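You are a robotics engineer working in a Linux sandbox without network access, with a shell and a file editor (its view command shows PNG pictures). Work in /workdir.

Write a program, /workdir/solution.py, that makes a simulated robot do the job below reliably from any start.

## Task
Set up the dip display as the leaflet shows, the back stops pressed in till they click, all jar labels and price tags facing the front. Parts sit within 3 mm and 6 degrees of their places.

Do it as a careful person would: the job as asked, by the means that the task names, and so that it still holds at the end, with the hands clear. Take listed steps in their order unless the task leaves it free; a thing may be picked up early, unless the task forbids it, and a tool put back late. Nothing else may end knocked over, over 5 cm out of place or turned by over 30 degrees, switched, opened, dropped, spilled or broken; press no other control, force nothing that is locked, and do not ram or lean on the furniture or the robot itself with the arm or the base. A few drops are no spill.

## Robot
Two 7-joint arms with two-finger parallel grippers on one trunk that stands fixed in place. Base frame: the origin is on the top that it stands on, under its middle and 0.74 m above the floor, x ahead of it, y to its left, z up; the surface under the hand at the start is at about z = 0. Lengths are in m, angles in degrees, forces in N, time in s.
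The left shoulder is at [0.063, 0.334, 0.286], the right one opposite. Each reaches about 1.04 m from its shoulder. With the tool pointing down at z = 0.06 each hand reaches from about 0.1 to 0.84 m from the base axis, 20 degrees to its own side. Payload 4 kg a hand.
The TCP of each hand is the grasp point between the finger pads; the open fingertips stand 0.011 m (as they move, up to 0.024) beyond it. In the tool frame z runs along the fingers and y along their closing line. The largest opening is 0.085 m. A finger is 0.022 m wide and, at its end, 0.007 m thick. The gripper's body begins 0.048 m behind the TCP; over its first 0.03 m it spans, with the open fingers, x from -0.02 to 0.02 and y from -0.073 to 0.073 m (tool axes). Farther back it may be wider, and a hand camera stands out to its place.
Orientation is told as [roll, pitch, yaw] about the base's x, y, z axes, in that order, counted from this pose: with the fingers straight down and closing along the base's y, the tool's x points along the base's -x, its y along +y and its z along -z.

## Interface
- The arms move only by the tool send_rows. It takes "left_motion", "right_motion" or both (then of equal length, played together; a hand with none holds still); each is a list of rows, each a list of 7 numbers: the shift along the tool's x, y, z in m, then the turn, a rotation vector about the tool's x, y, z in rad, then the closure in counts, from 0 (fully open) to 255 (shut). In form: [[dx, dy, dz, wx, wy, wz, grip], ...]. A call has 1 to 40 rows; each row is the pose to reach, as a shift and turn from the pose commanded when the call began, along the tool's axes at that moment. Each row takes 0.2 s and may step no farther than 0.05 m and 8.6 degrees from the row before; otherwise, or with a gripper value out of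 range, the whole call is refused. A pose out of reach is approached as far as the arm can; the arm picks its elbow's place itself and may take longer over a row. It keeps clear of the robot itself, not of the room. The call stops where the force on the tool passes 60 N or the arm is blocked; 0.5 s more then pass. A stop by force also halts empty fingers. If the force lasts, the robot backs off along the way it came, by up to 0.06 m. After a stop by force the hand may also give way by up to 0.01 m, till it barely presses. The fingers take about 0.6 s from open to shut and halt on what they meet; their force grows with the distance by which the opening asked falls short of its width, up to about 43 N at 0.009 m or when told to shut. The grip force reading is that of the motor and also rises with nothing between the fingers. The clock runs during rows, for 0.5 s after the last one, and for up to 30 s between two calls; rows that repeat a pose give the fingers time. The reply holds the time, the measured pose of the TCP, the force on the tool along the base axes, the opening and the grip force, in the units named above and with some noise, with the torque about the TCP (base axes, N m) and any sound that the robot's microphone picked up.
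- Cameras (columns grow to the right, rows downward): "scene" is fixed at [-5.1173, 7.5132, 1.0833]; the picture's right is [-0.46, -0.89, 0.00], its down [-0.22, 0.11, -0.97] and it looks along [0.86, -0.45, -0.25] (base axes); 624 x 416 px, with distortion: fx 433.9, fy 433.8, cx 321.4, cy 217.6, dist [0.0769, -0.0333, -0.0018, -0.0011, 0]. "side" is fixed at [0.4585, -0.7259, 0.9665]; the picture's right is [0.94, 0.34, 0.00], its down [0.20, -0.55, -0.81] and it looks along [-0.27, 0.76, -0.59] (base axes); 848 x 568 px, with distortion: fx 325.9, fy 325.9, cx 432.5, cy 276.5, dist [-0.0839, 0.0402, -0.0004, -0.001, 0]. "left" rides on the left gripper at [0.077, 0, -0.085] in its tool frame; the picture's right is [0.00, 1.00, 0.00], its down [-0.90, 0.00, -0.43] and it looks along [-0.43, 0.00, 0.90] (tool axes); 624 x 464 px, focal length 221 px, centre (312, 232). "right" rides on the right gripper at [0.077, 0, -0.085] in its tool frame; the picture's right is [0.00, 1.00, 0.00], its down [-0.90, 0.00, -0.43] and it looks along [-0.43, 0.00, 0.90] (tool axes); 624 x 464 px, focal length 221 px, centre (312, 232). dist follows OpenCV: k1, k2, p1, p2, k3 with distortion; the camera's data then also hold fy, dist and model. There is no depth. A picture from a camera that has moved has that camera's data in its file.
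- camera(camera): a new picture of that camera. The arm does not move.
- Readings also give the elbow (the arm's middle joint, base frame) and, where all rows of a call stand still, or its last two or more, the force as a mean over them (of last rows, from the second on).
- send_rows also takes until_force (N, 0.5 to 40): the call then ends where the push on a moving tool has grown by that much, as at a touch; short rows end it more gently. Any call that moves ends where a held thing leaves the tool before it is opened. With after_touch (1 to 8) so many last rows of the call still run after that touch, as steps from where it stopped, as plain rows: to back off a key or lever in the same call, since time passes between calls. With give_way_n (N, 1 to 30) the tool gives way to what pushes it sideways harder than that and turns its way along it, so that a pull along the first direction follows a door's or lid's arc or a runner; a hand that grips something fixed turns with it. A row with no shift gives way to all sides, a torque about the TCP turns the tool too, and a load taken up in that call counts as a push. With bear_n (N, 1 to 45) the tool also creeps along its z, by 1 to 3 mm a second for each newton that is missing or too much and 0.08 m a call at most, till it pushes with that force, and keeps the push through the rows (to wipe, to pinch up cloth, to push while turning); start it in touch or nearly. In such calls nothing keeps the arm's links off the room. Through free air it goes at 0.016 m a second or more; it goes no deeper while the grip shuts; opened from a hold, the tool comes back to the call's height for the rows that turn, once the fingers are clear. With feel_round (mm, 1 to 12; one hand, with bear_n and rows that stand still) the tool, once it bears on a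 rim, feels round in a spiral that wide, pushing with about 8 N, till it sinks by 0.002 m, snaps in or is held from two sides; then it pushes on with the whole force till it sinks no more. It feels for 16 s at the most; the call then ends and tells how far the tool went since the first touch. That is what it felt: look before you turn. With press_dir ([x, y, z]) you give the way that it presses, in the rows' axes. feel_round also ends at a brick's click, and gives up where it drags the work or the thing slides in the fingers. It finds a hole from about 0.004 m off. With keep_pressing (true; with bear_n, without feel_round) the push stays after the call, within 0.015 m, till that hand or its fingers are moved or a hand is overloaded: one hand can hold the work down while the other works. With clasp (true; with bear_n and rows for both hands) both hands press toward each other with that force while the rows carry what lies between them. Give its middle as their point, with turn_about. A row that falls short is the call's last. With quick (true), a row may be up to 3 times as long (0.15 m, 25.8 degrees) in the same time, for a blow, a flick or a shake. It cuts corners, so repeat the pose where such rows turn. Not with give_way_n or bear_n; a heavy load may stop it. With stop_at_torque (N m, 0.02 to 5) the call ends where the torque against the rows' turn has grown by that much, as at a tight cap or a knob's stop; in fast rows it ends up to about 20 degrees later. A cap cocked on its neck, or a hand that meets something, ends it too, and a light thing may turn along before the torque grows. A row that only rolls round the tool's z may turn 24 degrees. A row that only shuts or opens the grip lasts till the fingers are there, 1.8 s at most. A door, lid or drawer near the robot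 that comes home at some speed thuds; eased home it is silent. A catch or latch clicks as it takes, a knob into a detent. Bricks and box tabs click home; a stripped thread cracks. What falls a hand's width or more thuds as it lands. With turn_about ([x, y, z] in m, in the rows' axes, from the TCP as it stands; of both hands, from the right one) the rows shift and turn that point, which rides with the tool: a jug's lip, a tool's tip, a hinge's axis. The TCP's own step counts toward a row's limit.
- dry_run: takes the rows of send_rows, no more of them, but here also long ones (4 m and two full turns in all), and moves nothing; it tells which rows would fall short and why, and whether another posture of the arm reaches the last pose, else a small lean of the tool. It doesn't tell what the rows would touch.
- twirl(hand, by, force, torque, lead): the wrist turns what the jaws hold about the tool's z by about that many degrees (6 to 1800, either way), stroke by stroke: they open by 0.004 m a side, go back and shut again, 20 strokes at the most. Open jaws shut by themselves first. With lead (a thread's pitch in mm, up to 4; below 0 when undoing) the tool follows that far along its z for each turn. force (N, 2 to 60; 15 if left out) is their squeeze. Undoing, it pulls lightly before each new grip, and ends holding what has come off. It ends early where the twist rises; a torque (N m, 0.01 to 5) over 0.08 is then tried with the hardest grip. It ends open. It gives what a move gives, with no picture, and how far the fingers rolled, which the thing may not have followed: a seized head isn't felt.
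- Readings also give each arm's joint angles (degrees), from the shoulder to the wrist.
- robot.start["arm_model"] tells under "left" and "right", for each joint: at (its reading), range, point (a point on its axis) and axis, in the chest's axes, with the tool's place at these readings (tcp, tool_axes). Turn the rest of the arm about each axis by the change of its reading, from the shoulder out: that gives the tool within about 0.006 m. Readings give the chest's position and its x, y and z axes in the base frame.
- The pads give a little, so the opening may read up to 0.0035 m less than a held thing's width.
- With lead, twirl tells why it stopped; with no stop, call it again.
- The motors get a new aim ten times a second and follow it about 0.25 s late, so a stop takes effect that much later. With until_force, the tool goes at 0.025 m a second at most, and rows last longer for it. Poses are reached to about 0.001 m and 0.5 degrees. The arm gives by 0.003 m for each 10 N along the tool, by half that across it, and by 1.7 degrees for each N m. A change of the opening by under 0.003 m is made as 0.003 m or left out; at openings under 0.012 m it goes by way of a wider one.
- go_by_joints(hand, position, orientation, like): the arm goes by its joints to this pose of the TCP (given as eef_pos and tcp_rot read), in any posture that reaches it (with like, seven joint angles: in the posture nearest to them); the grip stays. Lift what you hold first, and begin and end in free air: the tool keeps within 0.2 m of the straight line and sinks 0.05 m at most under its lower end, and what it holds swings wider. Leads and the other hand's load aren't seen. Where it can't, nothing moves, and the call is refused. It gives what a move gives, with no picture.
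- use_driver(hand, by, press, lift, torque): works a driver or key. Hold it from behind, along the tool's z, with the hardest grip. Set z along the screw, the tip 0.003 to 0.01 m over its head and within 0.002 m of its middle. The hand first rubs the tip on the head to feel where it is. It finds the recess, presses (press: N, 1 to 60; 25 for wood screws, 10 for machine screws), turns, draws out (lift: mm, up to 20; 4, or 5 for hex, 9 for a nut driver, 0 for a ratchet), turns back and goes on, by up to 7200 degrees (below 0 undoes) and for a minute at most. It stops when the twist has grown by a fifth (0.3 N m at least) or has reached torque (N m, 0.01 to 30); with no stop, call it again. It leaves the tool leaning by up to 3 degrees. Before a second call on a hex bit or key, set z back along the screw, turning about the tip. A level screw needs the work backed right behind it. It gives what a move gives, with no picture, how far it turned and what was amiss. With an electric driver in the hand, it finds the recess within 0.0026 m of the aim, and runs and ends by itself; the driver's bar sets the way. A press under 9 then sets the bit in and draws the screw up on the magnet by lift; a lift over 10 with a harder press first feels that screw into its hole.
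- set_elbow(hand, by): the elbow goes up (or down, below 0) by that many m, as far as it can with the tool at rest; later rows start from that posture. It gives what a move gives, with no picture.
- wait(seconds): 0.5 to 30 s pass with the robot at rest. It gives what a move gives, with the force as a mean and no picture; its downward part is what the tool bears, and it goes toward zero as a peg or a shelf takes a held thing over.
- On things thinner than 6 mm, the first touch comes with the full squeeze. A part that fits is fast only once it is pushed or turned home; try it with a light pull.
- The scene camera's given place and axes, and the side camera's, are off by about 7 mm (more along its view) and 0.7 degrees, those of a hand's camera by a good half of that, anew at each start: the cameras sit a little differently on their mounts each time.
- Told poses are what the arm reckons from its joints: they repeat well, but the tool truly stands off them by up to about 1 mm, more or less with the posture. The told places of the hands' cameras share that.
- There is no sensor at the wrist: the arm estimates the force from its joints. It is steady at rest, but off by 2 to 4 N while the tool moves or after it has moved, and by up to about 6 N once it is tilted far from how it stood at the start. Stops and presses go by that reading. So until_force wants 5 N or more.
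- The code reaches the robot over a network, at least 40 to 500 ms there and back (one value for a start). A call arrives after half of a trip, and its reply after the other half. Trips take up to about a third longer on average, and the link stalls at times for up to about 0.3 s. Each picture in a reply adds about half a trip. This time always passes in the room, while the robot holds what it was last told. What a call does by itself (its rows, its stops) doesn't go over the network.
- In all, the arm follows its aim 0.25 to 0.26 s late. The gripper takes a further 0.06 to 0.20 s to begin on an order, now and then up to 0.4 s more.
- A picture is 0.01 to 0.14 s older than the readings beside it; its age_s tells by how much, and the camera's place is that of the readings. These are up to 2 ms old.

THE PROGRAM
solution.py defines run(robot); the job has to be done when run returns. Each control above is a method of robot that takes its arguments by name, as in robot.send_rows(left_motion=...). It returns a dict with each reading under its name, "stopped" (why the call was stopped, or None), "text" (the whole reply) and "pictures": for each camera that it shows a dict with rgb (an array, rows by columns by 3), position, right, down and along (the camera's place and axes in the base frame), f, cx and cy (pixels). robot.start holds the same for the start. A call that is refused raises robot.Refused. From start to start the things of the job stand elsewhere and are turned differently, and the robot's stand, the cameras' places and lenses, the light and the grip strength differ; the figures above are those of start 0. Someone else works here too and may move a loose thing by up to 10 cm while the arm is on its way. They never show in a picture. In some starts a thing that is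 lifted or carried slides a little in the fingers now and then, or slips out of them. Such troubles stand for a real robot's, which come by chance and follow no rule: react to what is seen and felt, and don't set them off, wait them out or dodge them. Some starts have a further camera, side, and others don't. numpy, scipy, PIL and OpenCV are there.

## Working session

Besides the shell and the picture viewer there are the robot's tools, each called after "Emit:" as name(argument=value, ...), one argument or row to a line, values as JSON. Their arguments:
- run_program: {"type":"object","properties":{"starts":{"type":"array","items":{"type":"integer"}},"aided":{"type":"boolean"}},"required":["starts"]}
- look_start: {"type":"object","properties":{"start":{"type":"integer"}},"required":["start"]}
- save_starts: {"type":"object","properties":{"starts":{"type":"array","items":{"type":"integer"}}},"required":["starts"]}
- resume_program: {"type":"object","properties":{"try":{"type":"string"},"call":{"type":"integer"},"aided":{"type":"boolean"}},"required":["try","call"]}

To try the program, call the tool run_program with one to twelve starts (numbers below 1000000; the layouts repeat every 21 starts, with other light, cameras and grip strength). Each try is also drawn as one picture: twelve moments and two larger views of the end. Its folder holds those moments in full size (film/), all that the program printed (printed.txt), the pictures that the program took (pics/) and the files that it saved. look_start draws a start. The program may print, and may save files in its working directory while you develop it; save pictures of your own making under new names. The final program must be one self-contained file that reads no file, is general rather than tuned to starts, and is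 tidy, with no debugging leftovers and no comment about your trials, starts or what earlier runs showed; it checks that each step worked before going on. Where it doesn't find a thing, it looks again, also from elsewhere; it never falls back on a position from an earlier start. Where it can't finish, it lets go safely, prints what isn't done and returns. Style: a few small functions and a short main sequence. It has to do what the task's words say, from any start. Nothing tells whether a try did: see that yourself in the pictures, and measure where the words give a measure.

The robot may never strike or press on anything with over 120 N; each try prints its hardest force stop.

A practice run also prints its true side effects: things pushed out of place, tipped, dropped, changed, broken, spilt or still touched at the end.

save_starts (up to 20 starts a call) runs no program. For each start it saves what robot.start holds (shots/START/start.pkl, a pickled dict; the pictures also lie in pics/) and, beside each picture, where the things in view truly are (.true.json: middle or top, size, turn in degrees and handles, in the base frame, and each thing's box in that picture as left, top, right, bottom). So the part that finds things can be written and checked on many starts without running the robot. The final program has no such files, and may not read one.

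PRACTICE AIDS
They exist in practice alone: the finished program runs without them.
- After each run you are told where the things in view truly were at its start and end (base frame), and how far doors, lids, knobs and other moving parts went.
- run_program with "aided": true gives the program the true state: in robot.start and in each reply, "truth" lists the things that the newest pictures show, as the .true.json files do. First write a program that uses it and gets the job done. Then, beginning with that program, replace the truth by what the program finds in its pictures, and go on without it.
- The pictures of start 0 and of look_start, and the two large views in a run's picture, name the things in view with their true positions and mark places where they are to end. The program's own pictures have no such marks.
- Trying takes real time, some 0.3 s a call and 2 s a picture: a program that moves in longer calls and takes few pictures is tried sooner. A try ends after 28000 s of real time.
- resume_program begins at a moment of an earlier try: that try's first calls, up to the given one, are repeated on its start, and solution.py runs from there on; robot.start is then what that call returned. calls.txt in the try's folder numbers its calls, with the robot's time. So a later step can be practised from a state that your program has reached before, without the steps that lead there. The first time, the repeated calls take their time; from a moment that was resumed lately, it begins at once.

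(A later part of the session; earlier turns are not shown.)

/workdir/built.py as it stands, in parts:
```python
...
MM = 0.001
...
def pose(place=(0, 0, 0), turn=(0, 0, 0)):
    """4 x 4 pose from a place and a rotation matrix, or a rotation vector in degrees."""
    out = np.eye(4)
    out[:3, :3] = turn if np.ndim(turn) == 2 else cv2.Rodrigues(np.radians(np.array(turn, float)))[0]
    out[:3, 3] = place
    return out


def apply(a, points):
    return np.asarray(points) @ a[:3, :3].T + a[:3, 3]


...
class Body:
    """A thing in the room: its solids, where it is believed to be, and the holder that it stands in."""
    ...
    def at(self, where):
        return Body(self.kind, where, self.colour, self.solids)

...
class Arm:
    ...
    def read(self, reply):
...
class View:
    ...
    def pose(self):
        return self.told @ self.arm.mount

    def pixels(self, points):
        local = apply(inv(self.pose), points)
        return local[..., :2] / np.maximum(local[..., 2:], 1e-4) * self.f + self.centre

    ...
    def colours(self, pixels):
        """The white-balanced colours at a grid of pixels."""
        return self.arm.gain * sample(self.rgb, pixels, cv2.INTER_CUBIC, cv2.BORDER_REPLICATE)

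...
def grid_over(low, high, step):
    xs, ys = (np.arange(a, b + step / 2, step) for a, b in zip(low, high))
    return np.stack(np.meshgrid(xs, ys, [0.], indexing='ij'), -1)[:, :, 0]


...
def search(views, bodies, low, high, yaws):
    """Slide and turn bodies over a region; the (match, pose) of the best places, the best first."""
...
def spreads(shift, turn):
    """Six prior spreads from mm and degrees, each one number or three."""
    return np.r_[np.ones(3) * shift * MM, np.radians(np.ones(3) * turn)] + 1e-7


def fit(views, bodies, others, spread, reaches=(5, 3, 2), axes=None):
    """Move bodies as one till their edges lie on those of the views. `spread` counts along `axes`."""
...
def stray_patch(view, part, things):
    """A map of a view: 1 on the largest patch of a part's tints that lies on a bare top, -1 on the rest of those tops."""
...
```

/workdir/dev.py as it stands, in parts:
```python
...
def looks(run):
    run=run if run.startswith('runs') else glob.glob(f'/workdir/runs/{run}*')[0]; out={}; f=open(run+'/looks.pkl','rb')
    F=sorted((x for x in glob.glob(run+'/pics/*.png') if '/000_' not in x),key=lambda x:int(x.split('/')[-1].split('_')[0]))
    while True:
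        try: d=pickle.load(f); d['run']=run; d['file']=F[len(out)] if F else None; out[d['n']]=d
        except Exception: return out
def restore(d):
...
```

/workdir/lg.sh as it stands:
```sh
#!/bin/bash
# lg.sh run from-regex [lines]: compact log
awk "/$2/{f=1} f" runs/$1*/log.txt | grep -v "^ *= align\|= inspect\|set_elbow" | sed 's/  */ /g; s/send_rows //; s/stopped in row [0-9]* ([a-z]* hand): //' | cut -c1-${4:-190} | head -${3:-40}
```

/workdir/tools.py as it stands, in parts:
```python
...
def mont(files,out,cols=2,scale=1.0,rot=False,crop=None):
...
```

Emit:
run_program(
  starts=[148,149,152,159,168,175],
  aided=true,
)

```text
start 148: the simulator could not run this start; take another

start 149: the program ran to its end; ended at 2898 s after 1606 calls; force stops 0; side effects: none; picture: runs/033_start149/film.png
truly, at the start (base frame, m): lane divider middle [0.347, 0.484, 0.034], turned -100.0 degrees; lane divider middle [0.341, 0.448, 0.034], turned -100.0 degrees; lane divider middle [0.335, 0.413, 0.034], turned -100.0 degrees; lane divider middle [0.328, 0.377, 0.034], turned -100.0 degrees; front fence middle [0.353, 0.519, 0.023], turned -10.0 degrees; red price tag middle [0.178, -0.034, 0.026], turned -111.0 degrees; red bean curd jar middle [0.335, -0.095, 0.037], turned -130.0 degrees; red bean curd jar middle [0.432, -0.223, 0.037], turned -30.0 degrees; yellow sesame dip jar middle [0.339, -0.218, 0.037], turned -75.0 degrees; yellow sesame dip jar middle [0.43, 0.008, 0.037], turned -107.0 degrees; green chive dip jar middle [0.335, -0.01, 0.037], turned -35.0 degrees; green chive dip jar middle [0.485, -0.085, 0.037], turned -147.0 degrees; back stop middle [0.239, -0.057, 0.037], turned -111.0 degrees; back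 stop middle [0.212, -0.127, 0.037], turned -111.0 degrees; back stop middle [0.184, -0.197, 0.037], turned -111.0 degrees; shelf fittings carton middle [0.655, 0.64, 0.065], turned -88.0 degrees
truly, at the end (base frame, m): 
END OK divider (array([ 0.5, -0. ,  0.1]), np.float64(0.1), 0)
the green jar has been moved
END OK stop (array([ 0.3,  0.1, -0.2]), np.float64(-0.3), 0)
the fingers missed the fence
the fingers missed the fence
the left hand did not get through
the fingers missed the fence
the fingers missed the fence
the fence is not where it was
no hand can bring the fence to its place
no hand can bring the fence to its place
no hand can bring the fence to its place
END FAIL fence too many mishaps
cannot find the yellow jar
cannot find the yellow jar
cannot find the yellow jar
cannot find the yellow jar
the fingers missed the yellow jar
the fingers missed the yellow jar
the fingers missed the yellow jar
th

start 152: the program ran to its end; ended at 2410 s after 1329 calls; force stops 0; side effects: none; picture: runs/033_start152/film.png
truly, at the start (base frame, m): lane divider middle [0.241, 0.549, 0.034], turned -80.0 degrees; lane divider middle [0.248, 0.514, 0.034], turned -80.0 degrees; lane divider middle [0.254, 0.478, 0.034], turned -80.0 degrees; lane divider middle [0.26, 0.443, 0.034], turned -80.0 degrees; front fence middle [0.235, 0.585, 0.023], turned 10.0 degrees; red bean curd jar middle [0.285, -0.045, 0.037], turned -130.0 degrees; red bean curd jar middle [0.388, -0.138, 0.037], turned -55.0 degrees; yellow price tag middle [0.114, -0.027, 0.026], turned -100.0 degrees; yellow sesame dip jar middle [0.293, -0.142, 0.037], turned -62.0 degrees; yellow sesame dip jar middle [0.387, 0.115, 0.037], turned -131.0 degrees;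 green price tag middle [0.101, -0.101, 0.026], turned -100.0 degrees; green chive dip jar middle [0.288, 0.048, 0.037], turned -16.0 degrees; green chive dip jar middle [0.417, -0.029, 0.037], turned -99.0 degrees; offer flag middle [0.156, -0.163, 0.083], turned -10.0 degrees; back stop middle [0.19, 0.035, 0.037], turned -100.0 degrees; back stop middle [0.178, -0.039, 0.037], turned -100.0 degrees
truly, at the end (base frame, m): lane divider middle [0.24, 0.148, 0.034], turned 90.0 degrees; lane divider middle [0.248, 0.514, 0.034], turned -80.0 degrees; lane divider middle [0.254, 0.478, 0.034], turned -80.0 degrees; lane divider middle [0.26, 0.443, 0.034], turned -80.0 degrees; front fence middle [0.153, 0.25, 0.023], turned -90.0 degrees; red bean curd jar middle [0.241, 0.317, 0.057], turned -91.0 degrees; red bean curd jar middle [0.388, -0.138, 0.037], turned -55.0 degrees; yellow price tag middle [0.126, 0.25, 0.026], turned -90.0 degrees; yellow sesame dip jar middle [0.293, -0.142, 0.037], turned -62.0 degrees; yellow sesame dip jar middle [0.387, 0.115, 0.037], turned -131.0 degrees; green price tag middle [0.101, -0.101, 0.026], turned -100.0 degrees; green chive dip jar middle [0.28, -0.295, 0.037], turned -173.0 degrees; green chive dip jar middle [0.242, 0.182, 0.057], turned -91.0 degrees; offer flag middle [0.32, 0.253, 0.084], turned -90.0 degrees; back stop middle [0.287, 0.182, 0.039], turned -90.0 degrees; back stop middle [0.178, -0.038, 0.037], turned -100.0 degrees
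END OK divider (array([-0.7,  0.2,  0.1]), np.float64(0.0), 0)
the left hand finds no way
END OK stop (array([-0.3,  0.1, -0.1]), np.float64(0.0), 0)
END OK fence (array([-0.8, -0.1,  0.2]), np.float64(0.0), 0)
the red jar has been moved
END OK green jar (array([ 0.5, -1. ,  0.3]), np.float64(-1.1), 0)
END OK red jar (array([-0.1, -1.6,  0.4]), np.float64(-1.1), 0)
the yellow tag has slipped out of the fingers
END OK yellow tag (array([-0.9,  0.1,  0.6]), np.float64(-0.1), 0)
END OK flag (array([0.1, 2. , 0.9]), np.float64(-0.2), 2)
END t=2410 cpu=743 calls=1323

start 159: the program ran to its end; ended at 1311 s after 802 calls; force stops 0; side effects: none; picture: runs/033_start159/film.png
truly, at the start (base frame, m): lane divider middle [0.207, 0.131, 0.034], turned -66.0 degrees; lane divider middle [0.222, 0.098, 0.034], turned -66.0 degrees; lane divider middle [0.237, 0.065, 0.034], turned -66.0 degrees; lane divider middle [0.251, 0.032, 0.034], turned -66.0 degrees; front fence middle [0.193, 0.164, 0.023], turned 24.0 degrees; red price tag middle [0.16, -0.464, 0.026], turned -84.0 degrees; red bean curd jar middle [0.335, -0.495, 0.037], turned -130.0 degrees; red bean curd jar middle [0.443, -0.611, 0.037], turned -44.0 degrees; yellow price tag middle [0.168, -0.538, 0.026], turned -84.0 degrees; yellow sesame dip jar middle [0.339, -0.628, 0.037], turned -76.0 degrees; yellow sesame dip jar middle [0.439, -0.377, 0.037], turned -98.0 degrees; green price tag middle [0.177, -0.613, 0.026], turned -84.0 degrees; green chive dip jar middle [0.335, -0.41, 0.037], turned -35.0 degrees; green chive dip jar middle [0.427, -0.483, 0.037], turned -158.0 degrees; offer flag middle [0.247, -0.657, 0.083], turned 6.0 degrees; back stop middle [0.225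, -0.457, 0.037], turned -84.0 degrees
truly, at the end (base frame, m): lane divider middle [0.207, 0.131, 0.034], turned -66.0 degrees; lane divider middle [0.222, 0.098, 0.034], turned -66.0 degrees; lane divider middle [0.237, 0.065, 0.034], turned -66.0 degrees; lane divider middle [0.29, -0.166, 0.034], turned -90.0 degrees; front fence middle [0.203, -0.2, 0.023], turned -90.0 degrees; red bean curd jar middle [0.29, -0.132, 0.057], turned -92.0 degrees; red bean curd jar middle [0.443, -0.611, 0.037], turned -44.0 degrees; yellow sesame dip jar middle [0.339, -0.629, 0.037], turned -76.0 degrees; yellow sesame dip jar middle [0.439, -0.377, 0.037], turned -98.0 degrees; green price tag middle [0.176, -0.268, 0.026], turned -90.0 degrees; green chive dip jar middle [0.4, 0.241, 0.037], turned -25.0 degrees; green chive dip jar middle [0.288, -0.269, 0.057], turned -87.0 degrees; offer flag middle [0.37, -0.2, 0.084], turned -90.0 degrees; back stop middle [0.337, -0.132, 0.039], turned -90.0 degrees; back stop middle [0.404, -0.427, 0.016], turned -130.0 degrees; fence holder middle [0.222, 0.098, 0.01], turned -66.0 degrees
END OK divider (array([ 0.3,  0.3, -0. ]), np.float64(-0.1), 0)
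END OK stop (array([-0. , -0.1, -0.4]), np.float64(-0.0), 0)
END OK fence (array([-0.8,  0.4,  0.1]), np.float64(-0.0), 0)
END OK green jar (array([ 0.6, -0.3, -0.3]), np.float64(1.0), 0)
END OK red jar (array([-1.3,  0.3,  0.2]), np.float64(-2.0), 0)
the green jar is 3 mm out of place
END OK green tag (array([-0.4,  0.5,  0.8]), np.float64(-0.1), 0)
END OK flag (array([ 0.3, -0.1,  0.1]), np.float64(-0.1), 0)
END t=1310 cpu=281 calls=802

start 168: the program ran to its end; ended at 1948 s after 1329 calls; force stops 0; side effects: none; picture: runs/033_start168/film.png
truly, at the start (base frame, m): lane divider middle [0.273, 0.416, 0.034], turned -84.0 degrees; lane divider middle [0.277, 0.38, 0.034], turned -84.0 degrees; lane divider middle [0.281, 0.344, 0.034], turned -84.0 degrees; lane divider middle [0.285, 0.309, 0.034], turned -84.0 degrees; front fence middle [0.269, 0.452, 0.023], turned 6.0 degrees; red price tag middle [0.149, -0.103, 0.026], turned -82.0 degrees; red bean curd jar middle [0.335, -0.195, 0.037], turned -130.0 degrees; red bean curd jar middle [0.423, -0.296, 0.037], turned -21.0 degrees; yellow price tag middle [0.16, -0.177, 0.026], turned -82.0 degrees; yellow sesame dip jar middle [0.334, -0.301, 0.037], turned -65.0 degrees; yellow sesame dip jar middle [0.433, -0.038, 0.037], turned -123.0 degrees; green price tag middle [0.17, -0.251, 0.026], turned -82.0 degrees; green chive dip jar middle [0.337, -0.103, 0.037], turned -31.0 degrees; green chive dip jar middle [0.431, -0.198, 0.037], turned -116.0 degrees; offer flag middle [0.241, -0.293, 0.083], turned 8.0 degrees; back stop middle [0.214, -0.094, 0.037], turned -82.0 degrees
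truly, at the end (base frame, m): lane divider middle [0.29, -0.002, 0.034], turned -90.0 degrees; front fence middle [0.203, 0.11, 0.03], turned -90.0 degrees; red price tag middle [0.148, -0.102, 0.026], turned -82.0 degrees; red bean curd jar middle [0.44, -0.439, 0.037], turned -27.0 degrees; red bean curd jar middle [0.293, 0.168, 0.057], turned -89.0 degrees; yellow price tag middle [0.159, -0.176, 0.026], turned -82.0 degrees; yellow sesame dip jar middle [0.334, -0.301, 0.037], turned -65.0 degrees; yellow sesame dip jar middle [0.433, -0.038, 0.037], turned -123.0 degrees; green price tag middle [0.176, 0.032, 0.026], turned -90.0 degrees; green chive dip jar middle [0.291, 0.033, 0.057], turned -89.0 degrees; green chive dip jar middle [0.431, -0.198, 0.037], turned -116.0 degrees; offer flag middle [0.37, 0.1, 0.084], turned 90.0 degrees; back stop middle [0.337, 0.1, 0.039], turned -90.0 degrees; back stop middle [0.222, -0.166, 0.037], turned -82.0 degrees; back stop middle [0.234, -0.242, 0.037], turned -82.0 degrees; tag holder middle [0.195, -0.181, 0.009], turned -82.0 degrees
END OK divider (array([ 0.4, -0.1, -0.2]), np.float64(-0.0), 0)
END OK stop (array([ 0.6, -0.5,  0.3]), np.float64(0.1), 0)
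the fence does not go home
the fence does not go home
the fence does not go home
the fence does not go home
the fence does not go home
the fence does not go home
the fence does not go home
the fence does not go home
the fence does not go home
END FAIL fence too many mishaps
END OK red jar (array([ 1. , -0.1,  0.5]), np.float64(1.2), 0)
END OK green jar (array([ 1.3, -0.1, -0. ]), np.float64(1.1), 0)
the fingers missed the green tag
the fingers missed the green tag
the green tag does not go home
the green tag does not go home
the green tag does not go home
the green tag

start 175: the simulator could not run this start; take another
```

```bash
cd /workdir; du -sh runs/033*/looks.pkl; ls runs/033_start148 runs/033_start175; for s in 149 168; do echo == $s; grep "INJECT\|FOUND\|Mishap\|END" runs/033_start$s/log.txt | grep -v purpose | sed 's/  */ /g; s/array//; s/np.float64//' | cut -c1-150 | uniq -c; done
```

```text
13M	runs/033_start148/looks.pkl
36M	runs/033_start149/looks.pkl
23M	runs/033_start152/looks.pkl
14M	runs/033_start159/looks.pkl
16M	runs/033_start168/looks.pkl
5.3M	runs/033_start175/looks.pkl
runs/033_start148:
log.txt
looks.pkl
pics
printed.txt
solution.py
texts.txt

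runs/033_start175:
log.txt
looks.pkl
pics
printed.txt
solution.py
texts.txt
== 149
      1 INJECT drop divider@[348.8 414.3 131.9]/-9
      1  FOUND divider@[345.8 467.5 23. ]/-11 up[-0. 1. -0.] (([-0.1, 0. , -1. ]), (-1.4), 90)
      1 END OK divider (([ 0.5, -0. , 0.1]), (0.1), 0)
      1 INJECT drop stop@[281.3 -7.1 131.7]/-16
      1  FOUND stop@[275.4 -6.7 20.3]/-125 up[-0.96 -0. -0.3 ] (([ 0.8, 0.2, -0.4]), (179.6), 108)
      1 Mishap: the green jar has been moved
      1  FOUND green jar@[381.6 -35.8 -0.5]/22 (([-0.6, -0.2, 0.5]), (33.6), 0)
      1 END OK stop (([ 0.3, 0.1, -0.2]), (-0.3), 0)
      1 INJECT drop fence@[351.7 357.7 110.2]/52
      1  FOUND fence@[332.2 326.9 30.1]/-100 up[-0.98 0. -0.19] (([ -0. , 5.6, -13.8]), (-0.1), 43)
      2 Mishap: the fingers missed the fence
      1 Mishap: the left hand did not get through
      2 Mishap: the fingers missed the fence
      1 Mishap: the fence is not where it was
      1  FOUND fence@[338.5 330.2 7.7]/81 up[ 0.99 0. -0.12] (([-0. , 0.1, -1.6]), (-0.2), 98)
      3 Mishap: no hand can bring the fence to its place
      1 END FAIL fence too many mishaps
      1 INJECT drop yellow jar@[370.9 114.4 103.4]/-9
      4 Mishap: cannot find the yellow jar
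      1  FOUND yellow jar@[543.7 90.7 37.3]/41 up[-0.99 -0. -0.11] (([-1.8, -0.8, -7.2]), (-173.7), 90)
      5 Mishap: the fingers missed the yellow jar
      1 END FAIL yellow jar too many mishaps
      1 Mishap: the yellow jar has been moved
      1  FOUND yellow jar@[492.6 45.8 26.3]/-41 up[-0.99 -0.11 -0. ] (([ 0.9, -0.5, -0.3]), (87.4), 90)
      1 INJECT drop green jar@[376. -16.4 105. ]/51
      1  FOUND green jar@[375.1 -20.1 -0.6]/9 (([-0.1, 0.1, 0.6]), (40.9), 0)
      1 END OK green jar (([-0.2, -0. , -0.1]), (-1.0), 0)
      1 INJECT drop green tag@[156.9 -53.2 112.5]/-12
      1  FOUND green tag@[ 104.9 -139.3 4.1]/-20 up[-1. -0. -0.] (([ 0.8, -0.1, 0.9]), (179.2), 90)
      1  FOUND green tag@[400.4 -24.8 0.1]/-0 (([-0.3, -0.2, -0.1]), (0.0), 0)
      1 END OK green tag (([0.3, 0.3, 0. ]), (-0.1), 0)
      1 INJECT drop flag@[376.9 77.5 130.1]/19
      1  FOUND flag@[198. 335.4 18.7]/1 up[-0.94 0.35 0. ] None
      1 Mishap: the flag is not where it was
      2 Mishap: cannot find the flag
      1  FOUND flag@[310.4 518.5 -2.3]/56 up[-0.98 0.19 0.09] None
      1 Mishap: the fingers missed the flag
      1 Mishap: no hand can bring the flag to its place
      1 Mishap: the fingers missed the flag
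      3 Mishap: no hand can bring the flag to its place
      1 END FAIL flag too many mishaps
      1 END t=2898 cpu=1697 calls=1606
== 168
      1 INJECT drop divider@[352.2 287.5 132.2]/4
      1  FOUND divider@[414.6 298.3 1.4]/6 up[-0. 1. -0.] (([-0.5, 0.5, 0.6]), (-8.4), 90)
      1 END OK divider (([ 0.4, -0.1, -0.2]), (-0.0), 0)
      1 INJECT drop stop@[233.9 -66.8 133.1]/7
      1  FOUND stop@[231.2 -67.1 18.3]/6 (([ 0.1, 0.1, -0.3]), (0.6), 0)
      1 END OK stop (([ 0.6, -0.5, 0.3]), (0.1), 0)
      1 INJECT drop fence@[312.5 332.5 110.8]/64
      1  FOUND fence@[330.7 360.2 61.5]/-103 up[ 1. 0. -0.] (([-1. , -0. , 0.5]), (-13.5), 90)
      9 Mishap: the fence does not go home
      1 END FAIL fence too many mishaps
      1 INJECT drop red jar@[ 342.7 -163.4 105.1]/-36
      1  FOUND red jar@[ 315.3 -187.1 25.1]/-173 up[-0.97 0. 0.23] (([0.5, 0.4, 1.5]), (102.1), 76)
      1  FOUND red jar@[ 440.2 -438.4 -1.1]/-2 (([-0.2, -0.6, 1.1]), (65.2), 0)
      1 END OK red jar (([ 1. , -0.1, 0.5]), (1.2), 0)
      1 INJECT drop green jar@[326.3 -58. 102.9]/40
      1  FOUND green jar@[333.4 -54.2 0.1]/-148 (([ 0.6, -0.8, -0.1]), (-174.6), 0)
      1 END OK green jar (([ 1.3, -0.1, -0. ]), (1.1), 0)
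      1 INJECT drop green tag@[ 175.7 -219.3 110.6]/7
      1  FOUND green tag@[ 175.6 -214.5 17.3]/7 (([ 0.5, -4.5, 0.7]), (0.1), 0)
      2 Mishap: the fingers missed the green tag
      4 Mishap: the green tag does not go home
      1 END OK green tag (([ 0.6, -0.4, -0.7]), (0.1), 0)
      1 INJECT drop flag@[362.1 -65.5 131.9]/42
      1  FOUND flag@[386.7 -37.3 3.1]/138 up[-0.98 -0.14 0.14] (([0.9, 0.6, 0.9]), (44.9), 81)
      1 Mishap: the flag is 3 mm out of place
      1 Mishap: the right hand did not get through
      1  FOUND flag@[360.8 -56.8 4.8]/1 up[-0. 0.95 0.31] (([ 0.5, -0.5, 0.2]), (-0.4), 72)
      1 END OK flag (([ 0.9, -0.4, 1.4]), (0.0), 0)
      1 END t=1948 cpu=246 calls=1329
```

```bash
cd /workdir && cat > t76.py <<'E'
import glob,re
for r in sorted(glob.glob('runs/*/log.txt')):
    L=open(r).read().split('\n'); picks=0; t0=0; out=[]
    for i,l in enumerate(L):
        if '> pick' in l: picks+=1; kind=l.split()[5:7]
        if m:=re.search(r'#(\d+) t=(\d+) send_rows \w+ +\S* *\[ *(\S+) +(\S+) +(\S+?) *\].*left the tool',l):
            puts=[x for x in L[max(0,i-4):i] if '> put' in x]
            dt=int(m[2])-int(re.search(r't=(\d+)',puts[-1])[1]) if puts else 0
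            out.append(f'pick{picks} {re.sub("@.*",""," ".join(kind))} +{dt}s z{float(m[5]):.0f}')
    if picks: print(r[5:-8],picks,out or '',end='\n' if out else '; ')
E
python t76.py; tail -5 runs/033_start148/log.txt runs/033_start175/log.txt | cut -c1-200; cat runs/033_start175/printed.txt
```

```text
010_start21 2 ; 010_start23 5 ; 012_start21 1 ; 012_start22 7 ; 012_start23 4 ; 012_start26 9 ; 012_start28 1 ; 013_start21 4 ; 013_start23 6 ; 013_start26 15 ; 013_start28 2 ; 016_start21 8 ; 016_start22 16 ; 016_start23 13 ; 016_start28 9 ; 017_start21 23 ['pick9 red jar +0s z106']
017_start22 20 ; 017_start24 23 ; 017_start25 19 ; 017_start27 21 ; 017_start28 20 ['pick14 yellow jar +2s z208', 'pick15 red jar +2s z239']
018_start22 20 ['pick10 yellow jar +0s z106', 'pick19 green tag +5s z103']
018_start26 9 ; 018_start45 18 ; 020_start22 23 ['pick11 red jar +0s z106', 'pick14 yellow jar +1s z205']
020_start26 19 ; 021_start45 5 ; 022_start22 1 ; 022_start26 11 ; 023_start22 22 ; 023_start26 19 ; 024_start44 7 ; 024_start49 8 ; 025_start44 14 ; 025_start49 30 ; 026_start64 7 ; 026_start70 25 ; 026_start73 20 ; 026_start75 20 ; 026_start77 5 ['pick2 divider +4s z178']
026_start78 20 ; 027_start86 7 ; 027_start89 7 ; 027_start91 6 ; 027_start94 9 ; 027_start96 7 ; 028_start84 18 ; 029_start106 4 ; 029_start109 19 ; 029_start115 13 ['pick13 yellow jar +0s z106', 'pick13 yellow jar +0s z116']
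029_start117 25 ['pick9 green jar +2s z187']
029_start120 20 ; 029_start123 22 ; 029_start129 18 ; 029_start137 20 ; 029_start142 19 ; 029_start154 20 ['pick3 divider +3s z180', 'pick8 divider +0s z48', 'pick12 divider +0s z190', 'pick16 divider +0s z182']
030_start117 1 ; 031_start154 3 ; 032_start106 2 ; 033_start148 20 ; 033_start149 29 ['pick11 fence +0s z44']
033_start152 31 ['pick3 divider +0s z254', 'pick18 yellow tag +0s z49']
033_start159 18 ; 033_start168 34 ; 033_start175 7 ; tail: option used in invalid context -- 5
```

```bash
cd /workdir && ./lg.sh 033_start168 "FOUND fence" 32 170 | grep -v "next_move"; ./lg.sh 033_start168 "FOUND green tag" 44 170| grep -v "next_move\|!!"; for s in 148 175; do tail -n 3 runs/033_start$s/log.txt | cut -c1-150; done
```

```text
 FOUND fence@[330.7 360.2 61.5]/-103 up[ 1. 0. -0.] (array([-1. , -0. , 0.5]), np.float64(-13.5), 90)
> fill #272 t=437 fence@[-87. 0. 6.]/0
 > pick #272 t=437 left fence@[330.7 360.2 61.5]/-103 up[ 1. 0. -0.] grasp(w34 [ 19. -88. 20.] lean80)
 look #276 left (pick) fence true-est [-1. -0. 0.5] yaw -13.5 tilt 90
 #278 t=457 left 10 [400.3 301.9 80.9] F [0.6, 0.0, -0.5] gap 0.0451 
 > pick #286 t=467 right fence@[354. 10.7 227.2]/159 up[ 0.61 -0.36 0.71] grasp(w4 [ 0. 0. 42.] lean0)
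 look #291 right (pick) fence true-est [ 0. 0.7 -1.2] yaw -17.1 tilt 135
 #293 t=480 right 10 [367.8 -12.8 253.5] F [4.0, -0.2, 0.4] gap 0.0155 
 > put #300 t=489 right [202.4 100.6 6.5]/-0.1
 #308 t=507 right 12 [203.1 100.5 114. ] F [0.7, 1.4, -0.8] gap 0.004 
 look #309 right (put) fence* true-est [ 0. -1.2 2.8] yaw 0.2 tilt 178
 #314 t=513 right 12 [202. 100.9 58.6] F [1.1, 1.2, -0.3] gap 0.004 touch 
 #315 t=519 right feel [203.2 102.2 51. ] F [-1.2, 0.2, -1.2] gap 0.004 it sank and bears again, or is held from two sides 
 = insert right [201.8 101.1 47.5]/90.0 3.1e-17 -> None (0.0s)
 > press #317 t=522 fence@[201.9 100.8 6.7]/0
 #322 t=529 right 12 [201.4 101.2 95.1] F [3.4, 0.6, -1.1] gap 0.0 
 look #323 right (press) fence true-est [1.2 1.2 6.3] yaw -0.0 tilt 176
 #327 t=533 right 10 [204.7 100.8 70.9] F [0.9, -0.8, 0.0] gap 0.0 touch 
 #328 t=534 right [204.6 100.8 70.9] F [1.7, -2.1, 10.9] gap 0.0 
 #329 t=535 right [204.9 100.7 70.8] F [-0.2, -4.6, 20.7] gap 0.0 
 !! press: Trouble the fence does not go home
!! fill: Trouble the fence does not go home
Mishap: the fence does not go home
> fill #332 t=537 fence@[-87. 0. 6.]/0
 > pick #332 t=537 right fence@[204. 101.2 12.7]/-0 grasp(w4 [ 0. 0. 42.] lean0)
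 #337 t=544 right 12 [204.9 102. 98.9] F [1.4, 1.0, -1.8] gap 0.016 
 look #338 right (pick) fence true-est [-1.1 0.8 0.3] yaw 0.1 tilt 176
 = measure fence@[201.9 100.7 13.1]/0 -> fence@[201.9 101.5 8.2]/-0 up[-0. 0.05 1. ] (0.1s)
 #340 t=546 right 10 [201. 100.3 54.6] F [0.2, 0.2, -1.3] gap 0.016 
 > put #345 t=551 right [204. 101.2 6.2]/-0.1
 FOUND green tag@[ 175.6 -214.5 17.3]/7 (array([ 0.5, -4.5, 0.7]), np.float64(0.1), 0)
> fill #911 t=1277 green tag@[-114. -68. 5.]/0
 > pick #911 t=1277 left green tag@[ 175.6 -214.5 17.3]/7 grasp(w56 [ 3. 0. 52.] lean4)
 #916 t=1284 left 12 [ 181.3 -213.7 113.9] F [-0.1, 0.2, -1.0] gap 0.0611 
 look #917 left (pick) green tag true-est [ 0.5 -4.5 0.7] yaw 0.1 tilt 0
 = measure green tag@[ 176. -214.1 18. ]/7 -> green tag@[ 175.2 -219.3 18.6]/7 (0.1s)
 #919 t=1288 left 10 [ 179.6 -216.5 76.4] F [-0.5, -0.7, 7.6] gap 0.0619 
Mishap: the fingers missed the green tag
> fill #921 t=1289 green tag@[-114. -68. 5.]/0
 > pick #921 t=1289 left green tag@[ 176. -214.1 18. ]/7 grasp(w56 [ 3. 0. 52.] lean4)
 #927 t=1300 left 12 [ 179.9 -212.9 115.1] F [0.3, -0.5, -0.4] gap 0.0611 
 look #928 left (pick) green tag true-est [ 1.3 -6.9 0. ] yaw -1.1 tilt 0
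 = measure green tag@[ 175.2 -214.2 17.5]/7 -> green tag@[ 175.9 -213.6 18. ]/7 (0.1s)
 #930 t=1303 left 10 [ 180.3 -217.2 78.1] F [1.4, 1.5, 0.1] gap 0.0611 touch 
Mishap: the fingers missed the green tag
> fill #931 t=1304 green tag@[-114. -68. 5.]/0
 > pick #931 t=1304 left green tag@[ 175.2 -214.2 17.5]/7 grasp(w9 [ 0. -25. 54.] lean9)
 #937 t=1315 left 12 [ 179.7 -246.5 116.1] F [-0.8, 0.7, -0.6] gap 0.0189 
 look #938 left (pick) green tag true-est [ 1.8 -7.8 0.5] yaw -1.1 tilt 0
 = measure green tag@[ 175.5 -214.5 17.3]/7 -> green tag@[ 175.4 -216.4 11.9]/6 up[-0.01 -0.05 1. ] (0.1s)
 #940 t=1319 left 10 [ 178. -238.7 71. ] F [0.1, 1.1, -2.2] gap 0.0189 
 > put #945 t=1324 left [175. 32.2 5.3]/-0.1
 #949 t=1332 left 12 [176.1 5.6 91.6] F [-0.4, 0.7, -1.0] gap 0.0088 
 look #950 left (put) green tag* true-est [-0.1 -7.7 0.9] yaw 0.2 tilt 0
 #955 t=1337 left 12 [175.5 6.4 68.7] F [-0.9, 0.2, -0.4] gap 0.0088 touch 
 #956 t=1354 left feel [171.6 9.3 68.6] F [-2.3, -0.1, 6.4] gap 0.0088 
 #961 t=1358 left 12 [175.6 6. 68.6] F [0.2, 0.7, -0.9] gap 0.0088 touch 
 #962 t=1375 left feel [173.9 -0.2 68.6] F [3.0, 0.6, 6.3] gap 0.0088 
 #967 t=1380 left 12 [176.2 6.1 68.7] F [-1.2, 0.8, -1.1] gap 0.0088 touch 
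 = insert left [175.9 5.9 59.4]/-90.1 0 -> None (0.1s)
 > press #969 t=1382 green tag@[175.9 31. 4.9]/-0
 #974 t=1389 left 12 [175. 11.3 101.9] F [-0.5, -0.9, 0.0] gap 0.0 
 look #975 left (press) green tag true-est [ 0.1 -5.1 5.1] yaw 0.1 tilt 13
 #979 t=1393 left 10 [176.2 12. 81. ] F [-0.5, 1.4, -0.9] gap 0.0 touch 
 #980 t=1394 left [176.1 11.8 80.9] F [0.3, 2.7, 11.2] gap 0.0 
 #981 t=1395 left [176. 10.3 80.7] F [-1.5, 2.2, 22.9] gap 0.0 
> fill #774 t=1364 flag@[80.  0.  6.]/0
 = next_move flag@[ 159.1 -674.5    6.1]/97 [ 319.9 -249.9    6.1]/-0.0 -> 0.171 right grasp(w4 [  0.   0. 145.] lean0) [ 319.9 -249.9    6.1]/-0.0 (0
 > pick #774 t=1364 right flag@[ 159.1 -674.5    6.1]/97 grasp(w4 [  0.   0. 145.] lean0)
 = face red jar@[ 332.9 -395.     0. ]/-3 8 -> True (0.0s)
 = next_move red jar@[ 332.9 -395.     0. ]/-41 [290.6 -33.8  19.2]/0.1 -> 0.321 right grasp(w46 [ 3.  1. 82.] lean10) [290.6 -33.8  19.2]/0.1 (0.4s)
 > pick #317 t=617 right red jar@[ 332.9 -395.     0. ]/-41 grasp(w46 [ 3.  1. 82.] lean10)
```

```bash
cd /workdir && cat > t77.py <<'E'
from dev import *
# crops round a point: run x,y,z half scale n...
L=looks(sys.argv[1]); P=np.array(eval(sys.argv[2]))*MM; h=int(sys.argv[3]); ims=[]
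for n in map(int,sys.argv[5:]):
    v,W,_=restore(L[n]); u=v.pixels(P).astype(int); im=np.pad(v.rgb[...,::-1].clip(0,255).astype('u1'),((h,h),(h,h),(0,0))); u=u.clip(0,v.size-1)
    ims.append(im[u[1]:u[1]+2*h,u[0]:u[0]+2*h])
mont(ims,'m1.png',min(len(ims),3),float(sys.argv[4]))
E
grep "look #2[5-9]" runs/033_start168/log.txt | cut -c1-40; python t77.py 033_start168 330,360,62 120 2 266 269 272; ls runs/033_start168/film | head -3
```

```text
 look #25 right (sweep) 
 look #28 right (sweep) 
 look #263 left (peek) 
 look #266 left (peek) 
 look #269 left (peek) 
 look #272 left (peek) 
  look #276 left (pick) fence true-est [
  look #291 right (pick) fence true-est 
00_0s.png
01_61s.png
02_111s.png
```

View /workdir/m1.png

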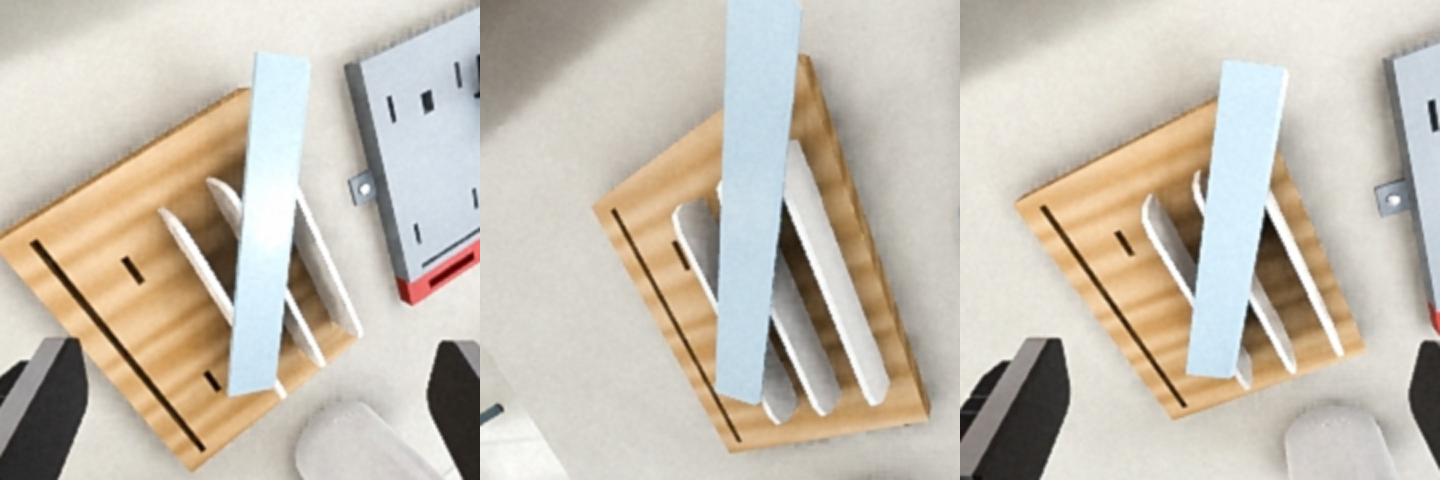

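```bash
cd /workdir && cat > t78.py <<'E'
from dev import *
L=looks('033_start168'); ims=[]
_,W,_=restore(L[276]); F=[b for b in W if b.kind=='fence'][0]
for n in (266,269,272,276):
    v,_,_=restore(L[n]); f=F.at(F.pose); fit([v],[f],[b for b in W if b is not F],spreads(2,1))
    g=grid_over((-0.008,-0.112),(0.042,0.112),0.00015); P=apply(f.pose,g[...,::-1]+X*0.002)
    ims.append(v.colours(v.pixels(P))[::-1,:,::-1].clip(0,255).astype('u1'))
mont(ims,'m1.png',1)
E
python t78.py
```

```text
(no output)
```

View /workdir/m1.png

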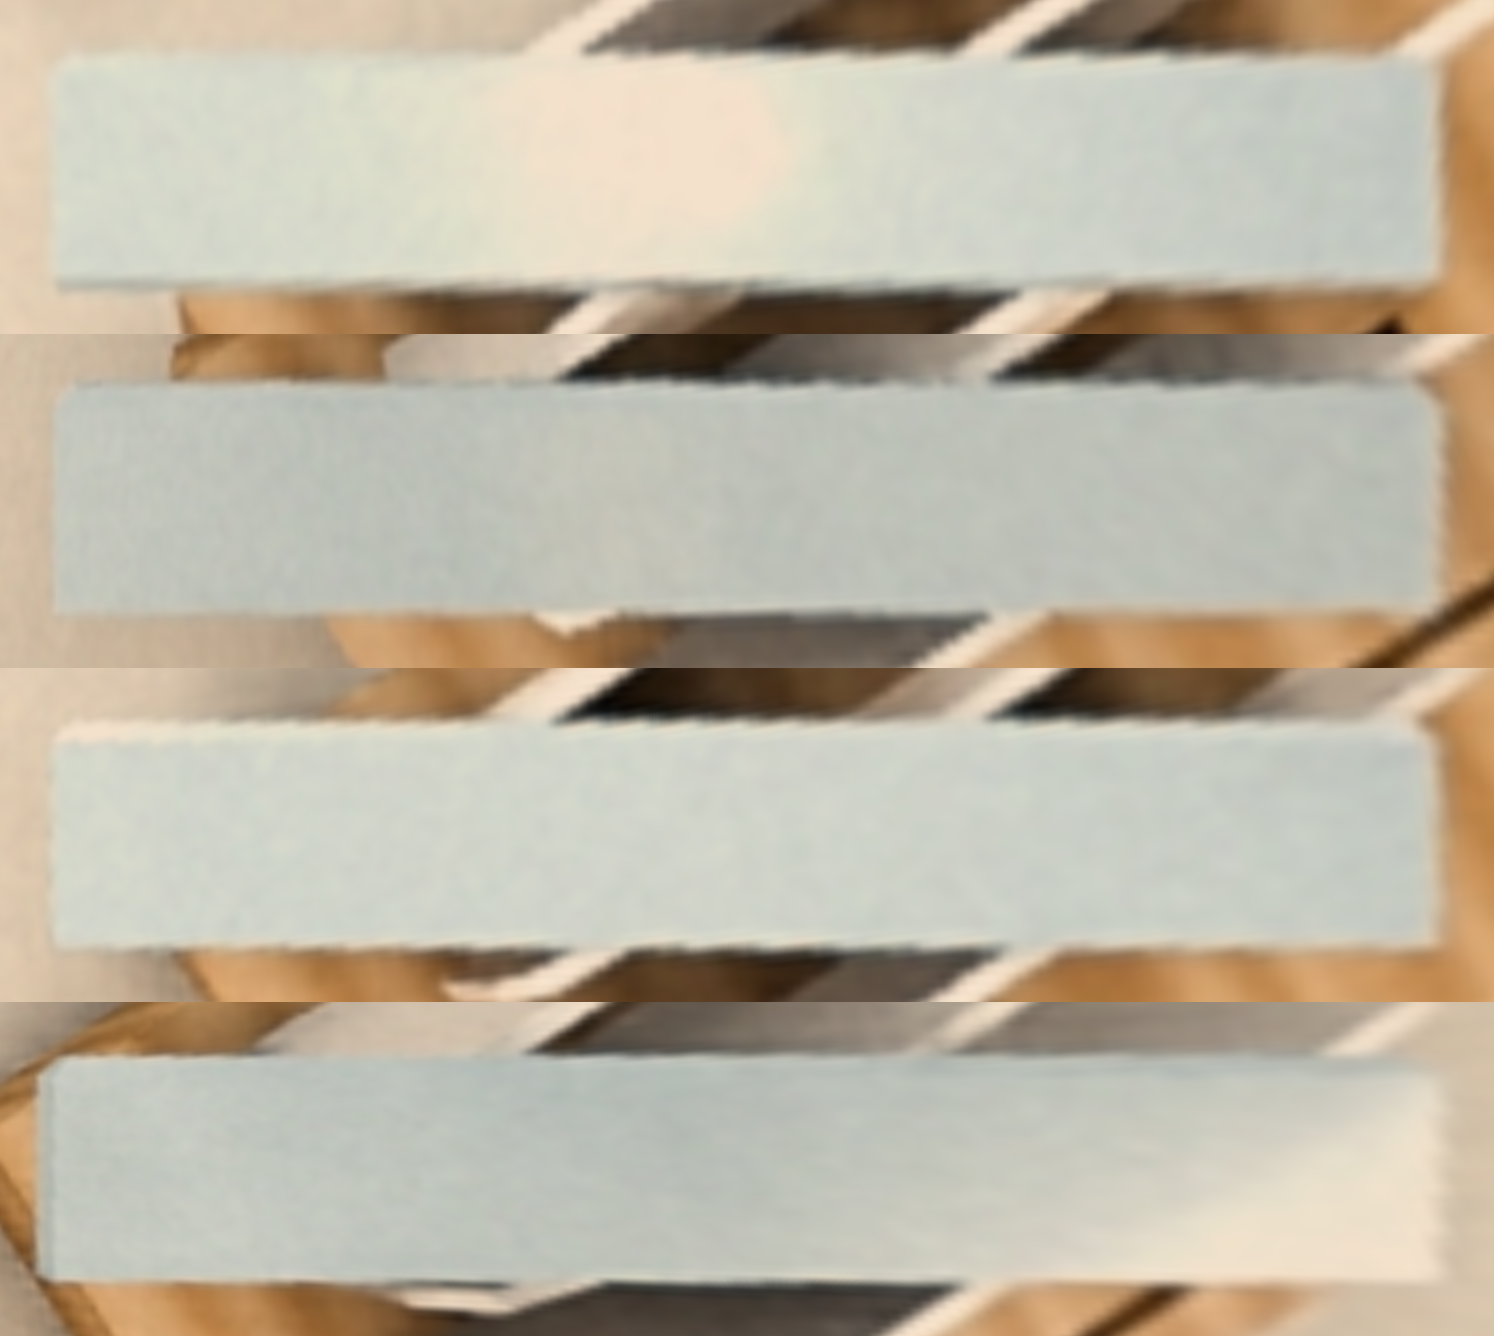

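```bash
cd /workdir && ./lg.sh 033_start149 "FOUND yellow jar" 50 170 | grep -v "next_move\|!!\|> fill\| 12 \["; ./lg.sh 033_start149 "FOUND fence" 75 170 | grep -v "next_move\|!!\|> fill\| 12 \["; awk '/INJECT drop flag/{f=1} f' runs/033_start149/log.txt | grep look | head -4 | cut -c1-130;  awk '/INJECT drop yellow jar/{f=1} f' runs/033_start149/log.txt | grep "look\|resting" | head -5 | cut -c1-130
```

```text
 FOUND yellow jar@[543.7 90.7 37.3]/41 up[-0.99 -0. -0.11] (array([-1.8, -0.8, -7.2]), np.float64(-173.7), 90)
 > pick #925 t=1664 left yellow jar@[543.7 90.7 37.3]/41 up[-0.99 -0. -0.11] grasp(w46 [-13. 3. 75.] lean60)
 look #931 left (pick) yellow jar true-est [-1.8 -0.8 -7.2] yaw -173.7 tilt 90
 #933 t=1683 left 10 [488.8 39.7 41.4] F [1.8, -1.6, 0.0] gap 0.0565 
Mishap: the fingers missed the yellow jar
 > pick #939 t=1689 left yellow jar@[543.3 91.8 37.3]/41 up[-0.99 -0. -0.11] grasp(w46 [-13. 0. 75.] lean60)
 look #946 left (pick) yellow jar true-est [-1.4 -0.8 -6.2] yaw -176.7 tilt 90
 #948 t=1702 left 10 [488.6 40.7 43. ] F [1.9, -1.2, -0.1] gap 0.0562 
Mishap: the fingers missed the yellow jar
 > pick #954 t=1708 left yellow jar@[544.2 91.1 37.6]/43 up[-0.99 -0. -0.11] grasp(w46 [-13. -3. 75.] lean60)
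 look #960 left (pick) yellow jar true-est [-0.1 -0.2 -6.5] yaw -173.5 tilt 90
 #962 t=1721 left 10 [490.1 39.7 42.3] F [1.3, -1.6, -0.2] gap 0.0565 
Mishap: the fingers missed the yellow jar
 > pick #968 t=1726 right yellow jar@[544.9 92.5 37.8]/46 up[-0.99 -0. -0.11] grasp(w46 [-14. 4. 72.] lean70)
 look #981 right (pick) yellow jar true-est [-0.5 2.1 -7.7] yaw 1.7 tilt 90
 #983 t=1768 right 10 [498.8 40.4 43.8] F [-1.3, 1.2, 0.9] gap 0.0565 
Mishap: the fingers missed the yellow jar
 > pick #989 t=1775 right yellow jar@[545.4 96.8 37.9]/47 up[-0.99 -0. -0.11] grasp(w46 [-14. -4. 72.] lean70)
 look #994 right (pick) yellow jar true-est [-1.5 0.2 -7.8] yaw -1.3 tilt 90
 #996 t=1785 right 10 [489.7 48.5 43.5] F [1.3, 2.0, -0.4] gap 0.0562 
Mishap: the fingers missed the yellow jar
END FAIL yellow jar too many mishaps
 look #1008 right (peek) green jar true-est [-0.6 -0.2 0.5] yaw 110.6 tilt 0; yellow jar true-est [ 0.2 -0.5 -7.8] yaw -1.7 tilt 90
 FOUND fence@[332.2 326.9 30.1]/-100 up[-0.98 0. -0.19] (array([ -0. , 5.6, -13.8]), np.float64(-0.1), 43)
 > pick #296 t=492 left fence@[332.2 326.9 30.1]/-100 up[-0.98 0. -0.19] grasp(w34 [-23. -85. 17.] lean90)
 look #302 left (pick) fence true-est [ -0. 5.6 -13.8] yaw -0.1 tilt 43
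 #304 t=532 left 10 [422.9 332.6 48.5] F [-0.5, -1.1, 0.8] gap 0.0443 
 #308 t=536 left 6 [423. 332.8 46.4] F [-1.2, -1.6, 5.1] gap 0.0446 
 #309 t=537 left [424.1 332.2 48.6] F [-0.9, -1.0, 9.1] gap 0.0043 
Mishap: the fingers missed the fence
 > pick #311 t=540 left fence@[335.2 325.1 30.1]/-99 up[-0.98 0. -0.19] grasp(w34 [-23. -85. 17.] lean90)
 look #317 left (pick) fence true-est [ -0.8 6.4 -13.8] yaw -1.2 tilt 43
 #319 t=582 left 10 [421.7 333. 49.6] F [-1.8, -1.6, 1.1] gap 0.0439 
 #323 t=585 left 6 [421.4 333.5 46.5] F [-2.4, -0.8, 4.2] gap 0.0439 
Mishap: the fingers missed the fence
 > pick #327 t=590 left fence@[334.2 324.8 30.1]/-98 up[-0.98 0. -0.19] grasp(w34 [-19. -85. 14.] lean100)
 look #335 left (pick) fence true-est [ 2.4 6.7 -13.8] yaw -1.7 tilt 43
 #337 t=635 left 10 [424.4 329.2 45.8] F [0.0, -1.1, 1.0] gap 0.0439 
 #341 t=638 left 6 [423.8 329.4 42.3] F [-0.3, -1.4, 3.5] gap 0.0439 
 #342 t=640 left [424.7 329.9 47.4] F [-2.7, 0.7, 14.8] gap 0.0072 
Mishap: the left hand did not get through
 > pick #345 t=644 left fence@[337.6 324.1 30.1]/-98 up[-0.98 0. -0.19] grasp(w33 [-16. -85. 11.] lean110)
 look #352 left (pick) fence true-est [ 0.1 7.4 -13.8] yaw -1.9 tilt 43
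 #354 t=683 left 10 [425. 325.3 43.5] F [-0.5, -0.1, 0.0] gap 0.0446 
 #358 t=687 left [424.8 325.7 43.6] F [0.3, -0.6, 0.3] gap 0.0 the held thing left the tool 
Mishap: the fingers missed the fence
 > pick #360 t=689 right fence@[338.9 325.2 30. ]/-99 up[-0.98 0. -0.19] grasp(w33 [-16. -82. 11.] lean110)
 #366 dry right hand would fall short: row 22, 23, 24 (row 22: joint 4 at its end (1 is at the shoulder); short by 0.081 m and 3.0 degrees; 
 > swing #366 t=728 right [413.3 320.6 86.8]/-10.7 0.0433 <<run_path>.Scene object at 0x7f524514a6d0> <<run_path>.Scene object at 0x7f5245149a50>
 #370 t=747 go_by_joints right [412.8 320.2 199.7] F [1.2, 1.4, -0.3] gap 0.0436 
 look #373 right (pick) fence true-est [ -0.5 5.3 -22.7] yaw 0.1 tilt 98
 #375 t=754 right 10 [425.5 329.9 42.1] F [1.2, 1.6, 0.4] gap 0.0436 
 #379 t=757 right 6 [425. 330.2 39.5] F [2.1, 0.1, 0.9] gap 0.0436 
Mishap: the fingers missed the fence
 > pick #382 t=761 right fence@[342.1 325.8 29.5]/-97 up[-0.98 0. -0.19] grasp(w33 [-16. -82. 11.] lean110)
 look #388 right (pick) fence true-est [ -3. 4.6 -22.3] yaw -2.2 tilt 98
Mishap: the fence is not where it was
> find #388 t=801 fence@[345.1 325.8 29.3]/-96 up[-0.98 0. -0.19]
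 #389 dry right hand would fall short: row 1, 2 (row 1: joint 4 at its end (1 is at the shoulder); short by 0.069 m and 0.0 degrees; another
 > swing #389 t=801 right [ -63.2 -668.3 340. ]/-110.0 0.085 <<run_path>.Scene object at 0x7f5244f6f7d0> <<run_path>.Scene object at 0x7f5244f6fe50>
 #393 t=819 go_by_joints right [ -63.5 -668.4 340. ] F [-0.3, 1.9, -1.8] gap 0.0853 
 look #397 left (peek) 
 look #400 left (peek) 
 look #404 left (peek) 
 look #407 left (peek) 
 = resting [] fence@[345.1 325.8 29.3]/-96 up[-0.98 0. -0.19] [348.9 345.2 32.5] -> fence@[338.5 330.2 7.7]/81 up[ 0.99 0. -0.12] (10.0s)
 FOUND fence@[338.5 330.2 7.7]/81 up[ 0.99 0. -0.12] (array([-0. , 0.1, -1.6]), np.float64(-0.2), 98)
 look #1270 left (peek) 
 look #1273 left (peek) 
 look #1276 left (peek) 
 look #1279 left (peek) 
 look #428 left (peek) 
 look #431 left (peek) 
 look #434 left (peek) 
 look #437 left (peek) 
 = resting [] yellow jar@[370.9 114.4 103.4]/-9 [432.8 314.4  65. ] -> None (7.0s)
```

```bash
cd /workdir && cat > t73.py <<'E'
from dev import *
L=looks(sys.argv[1]); ims=[]
for a in sys.argv[2:]:
    name,n=a.split(':'); n=int(n)
    v,W,_=restore(L[n]); part=Body(*((name.split()[::-1][:1]+[pose()]+name.split()[:-1])))
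    m=stray_patch(v,part,W); im=v.rgb[...,::-1].clip(0,255).astype('u1'); o=im.copy(); o[m>0]=(o[m>0]*.5+[127,0,127]).astype('u1'); o[m==0]//=2
    ims+=[im,o]; print([(t['centre'],t['tilt']) for t in L[n]['truth'] if part.kind in t['name'] and t['tilt']>5])
mont(ims[::2]+ims[1::2],'m1.png',len(ims)//2,0.85)
E
python t73.py 033_start149 fence:296 "yellow jar:428" flag:1270
```

```text
[([0.335, 0.349, 0.013], 43)]
[([0.514, 0.066, 0.026], 90)]
[]
```

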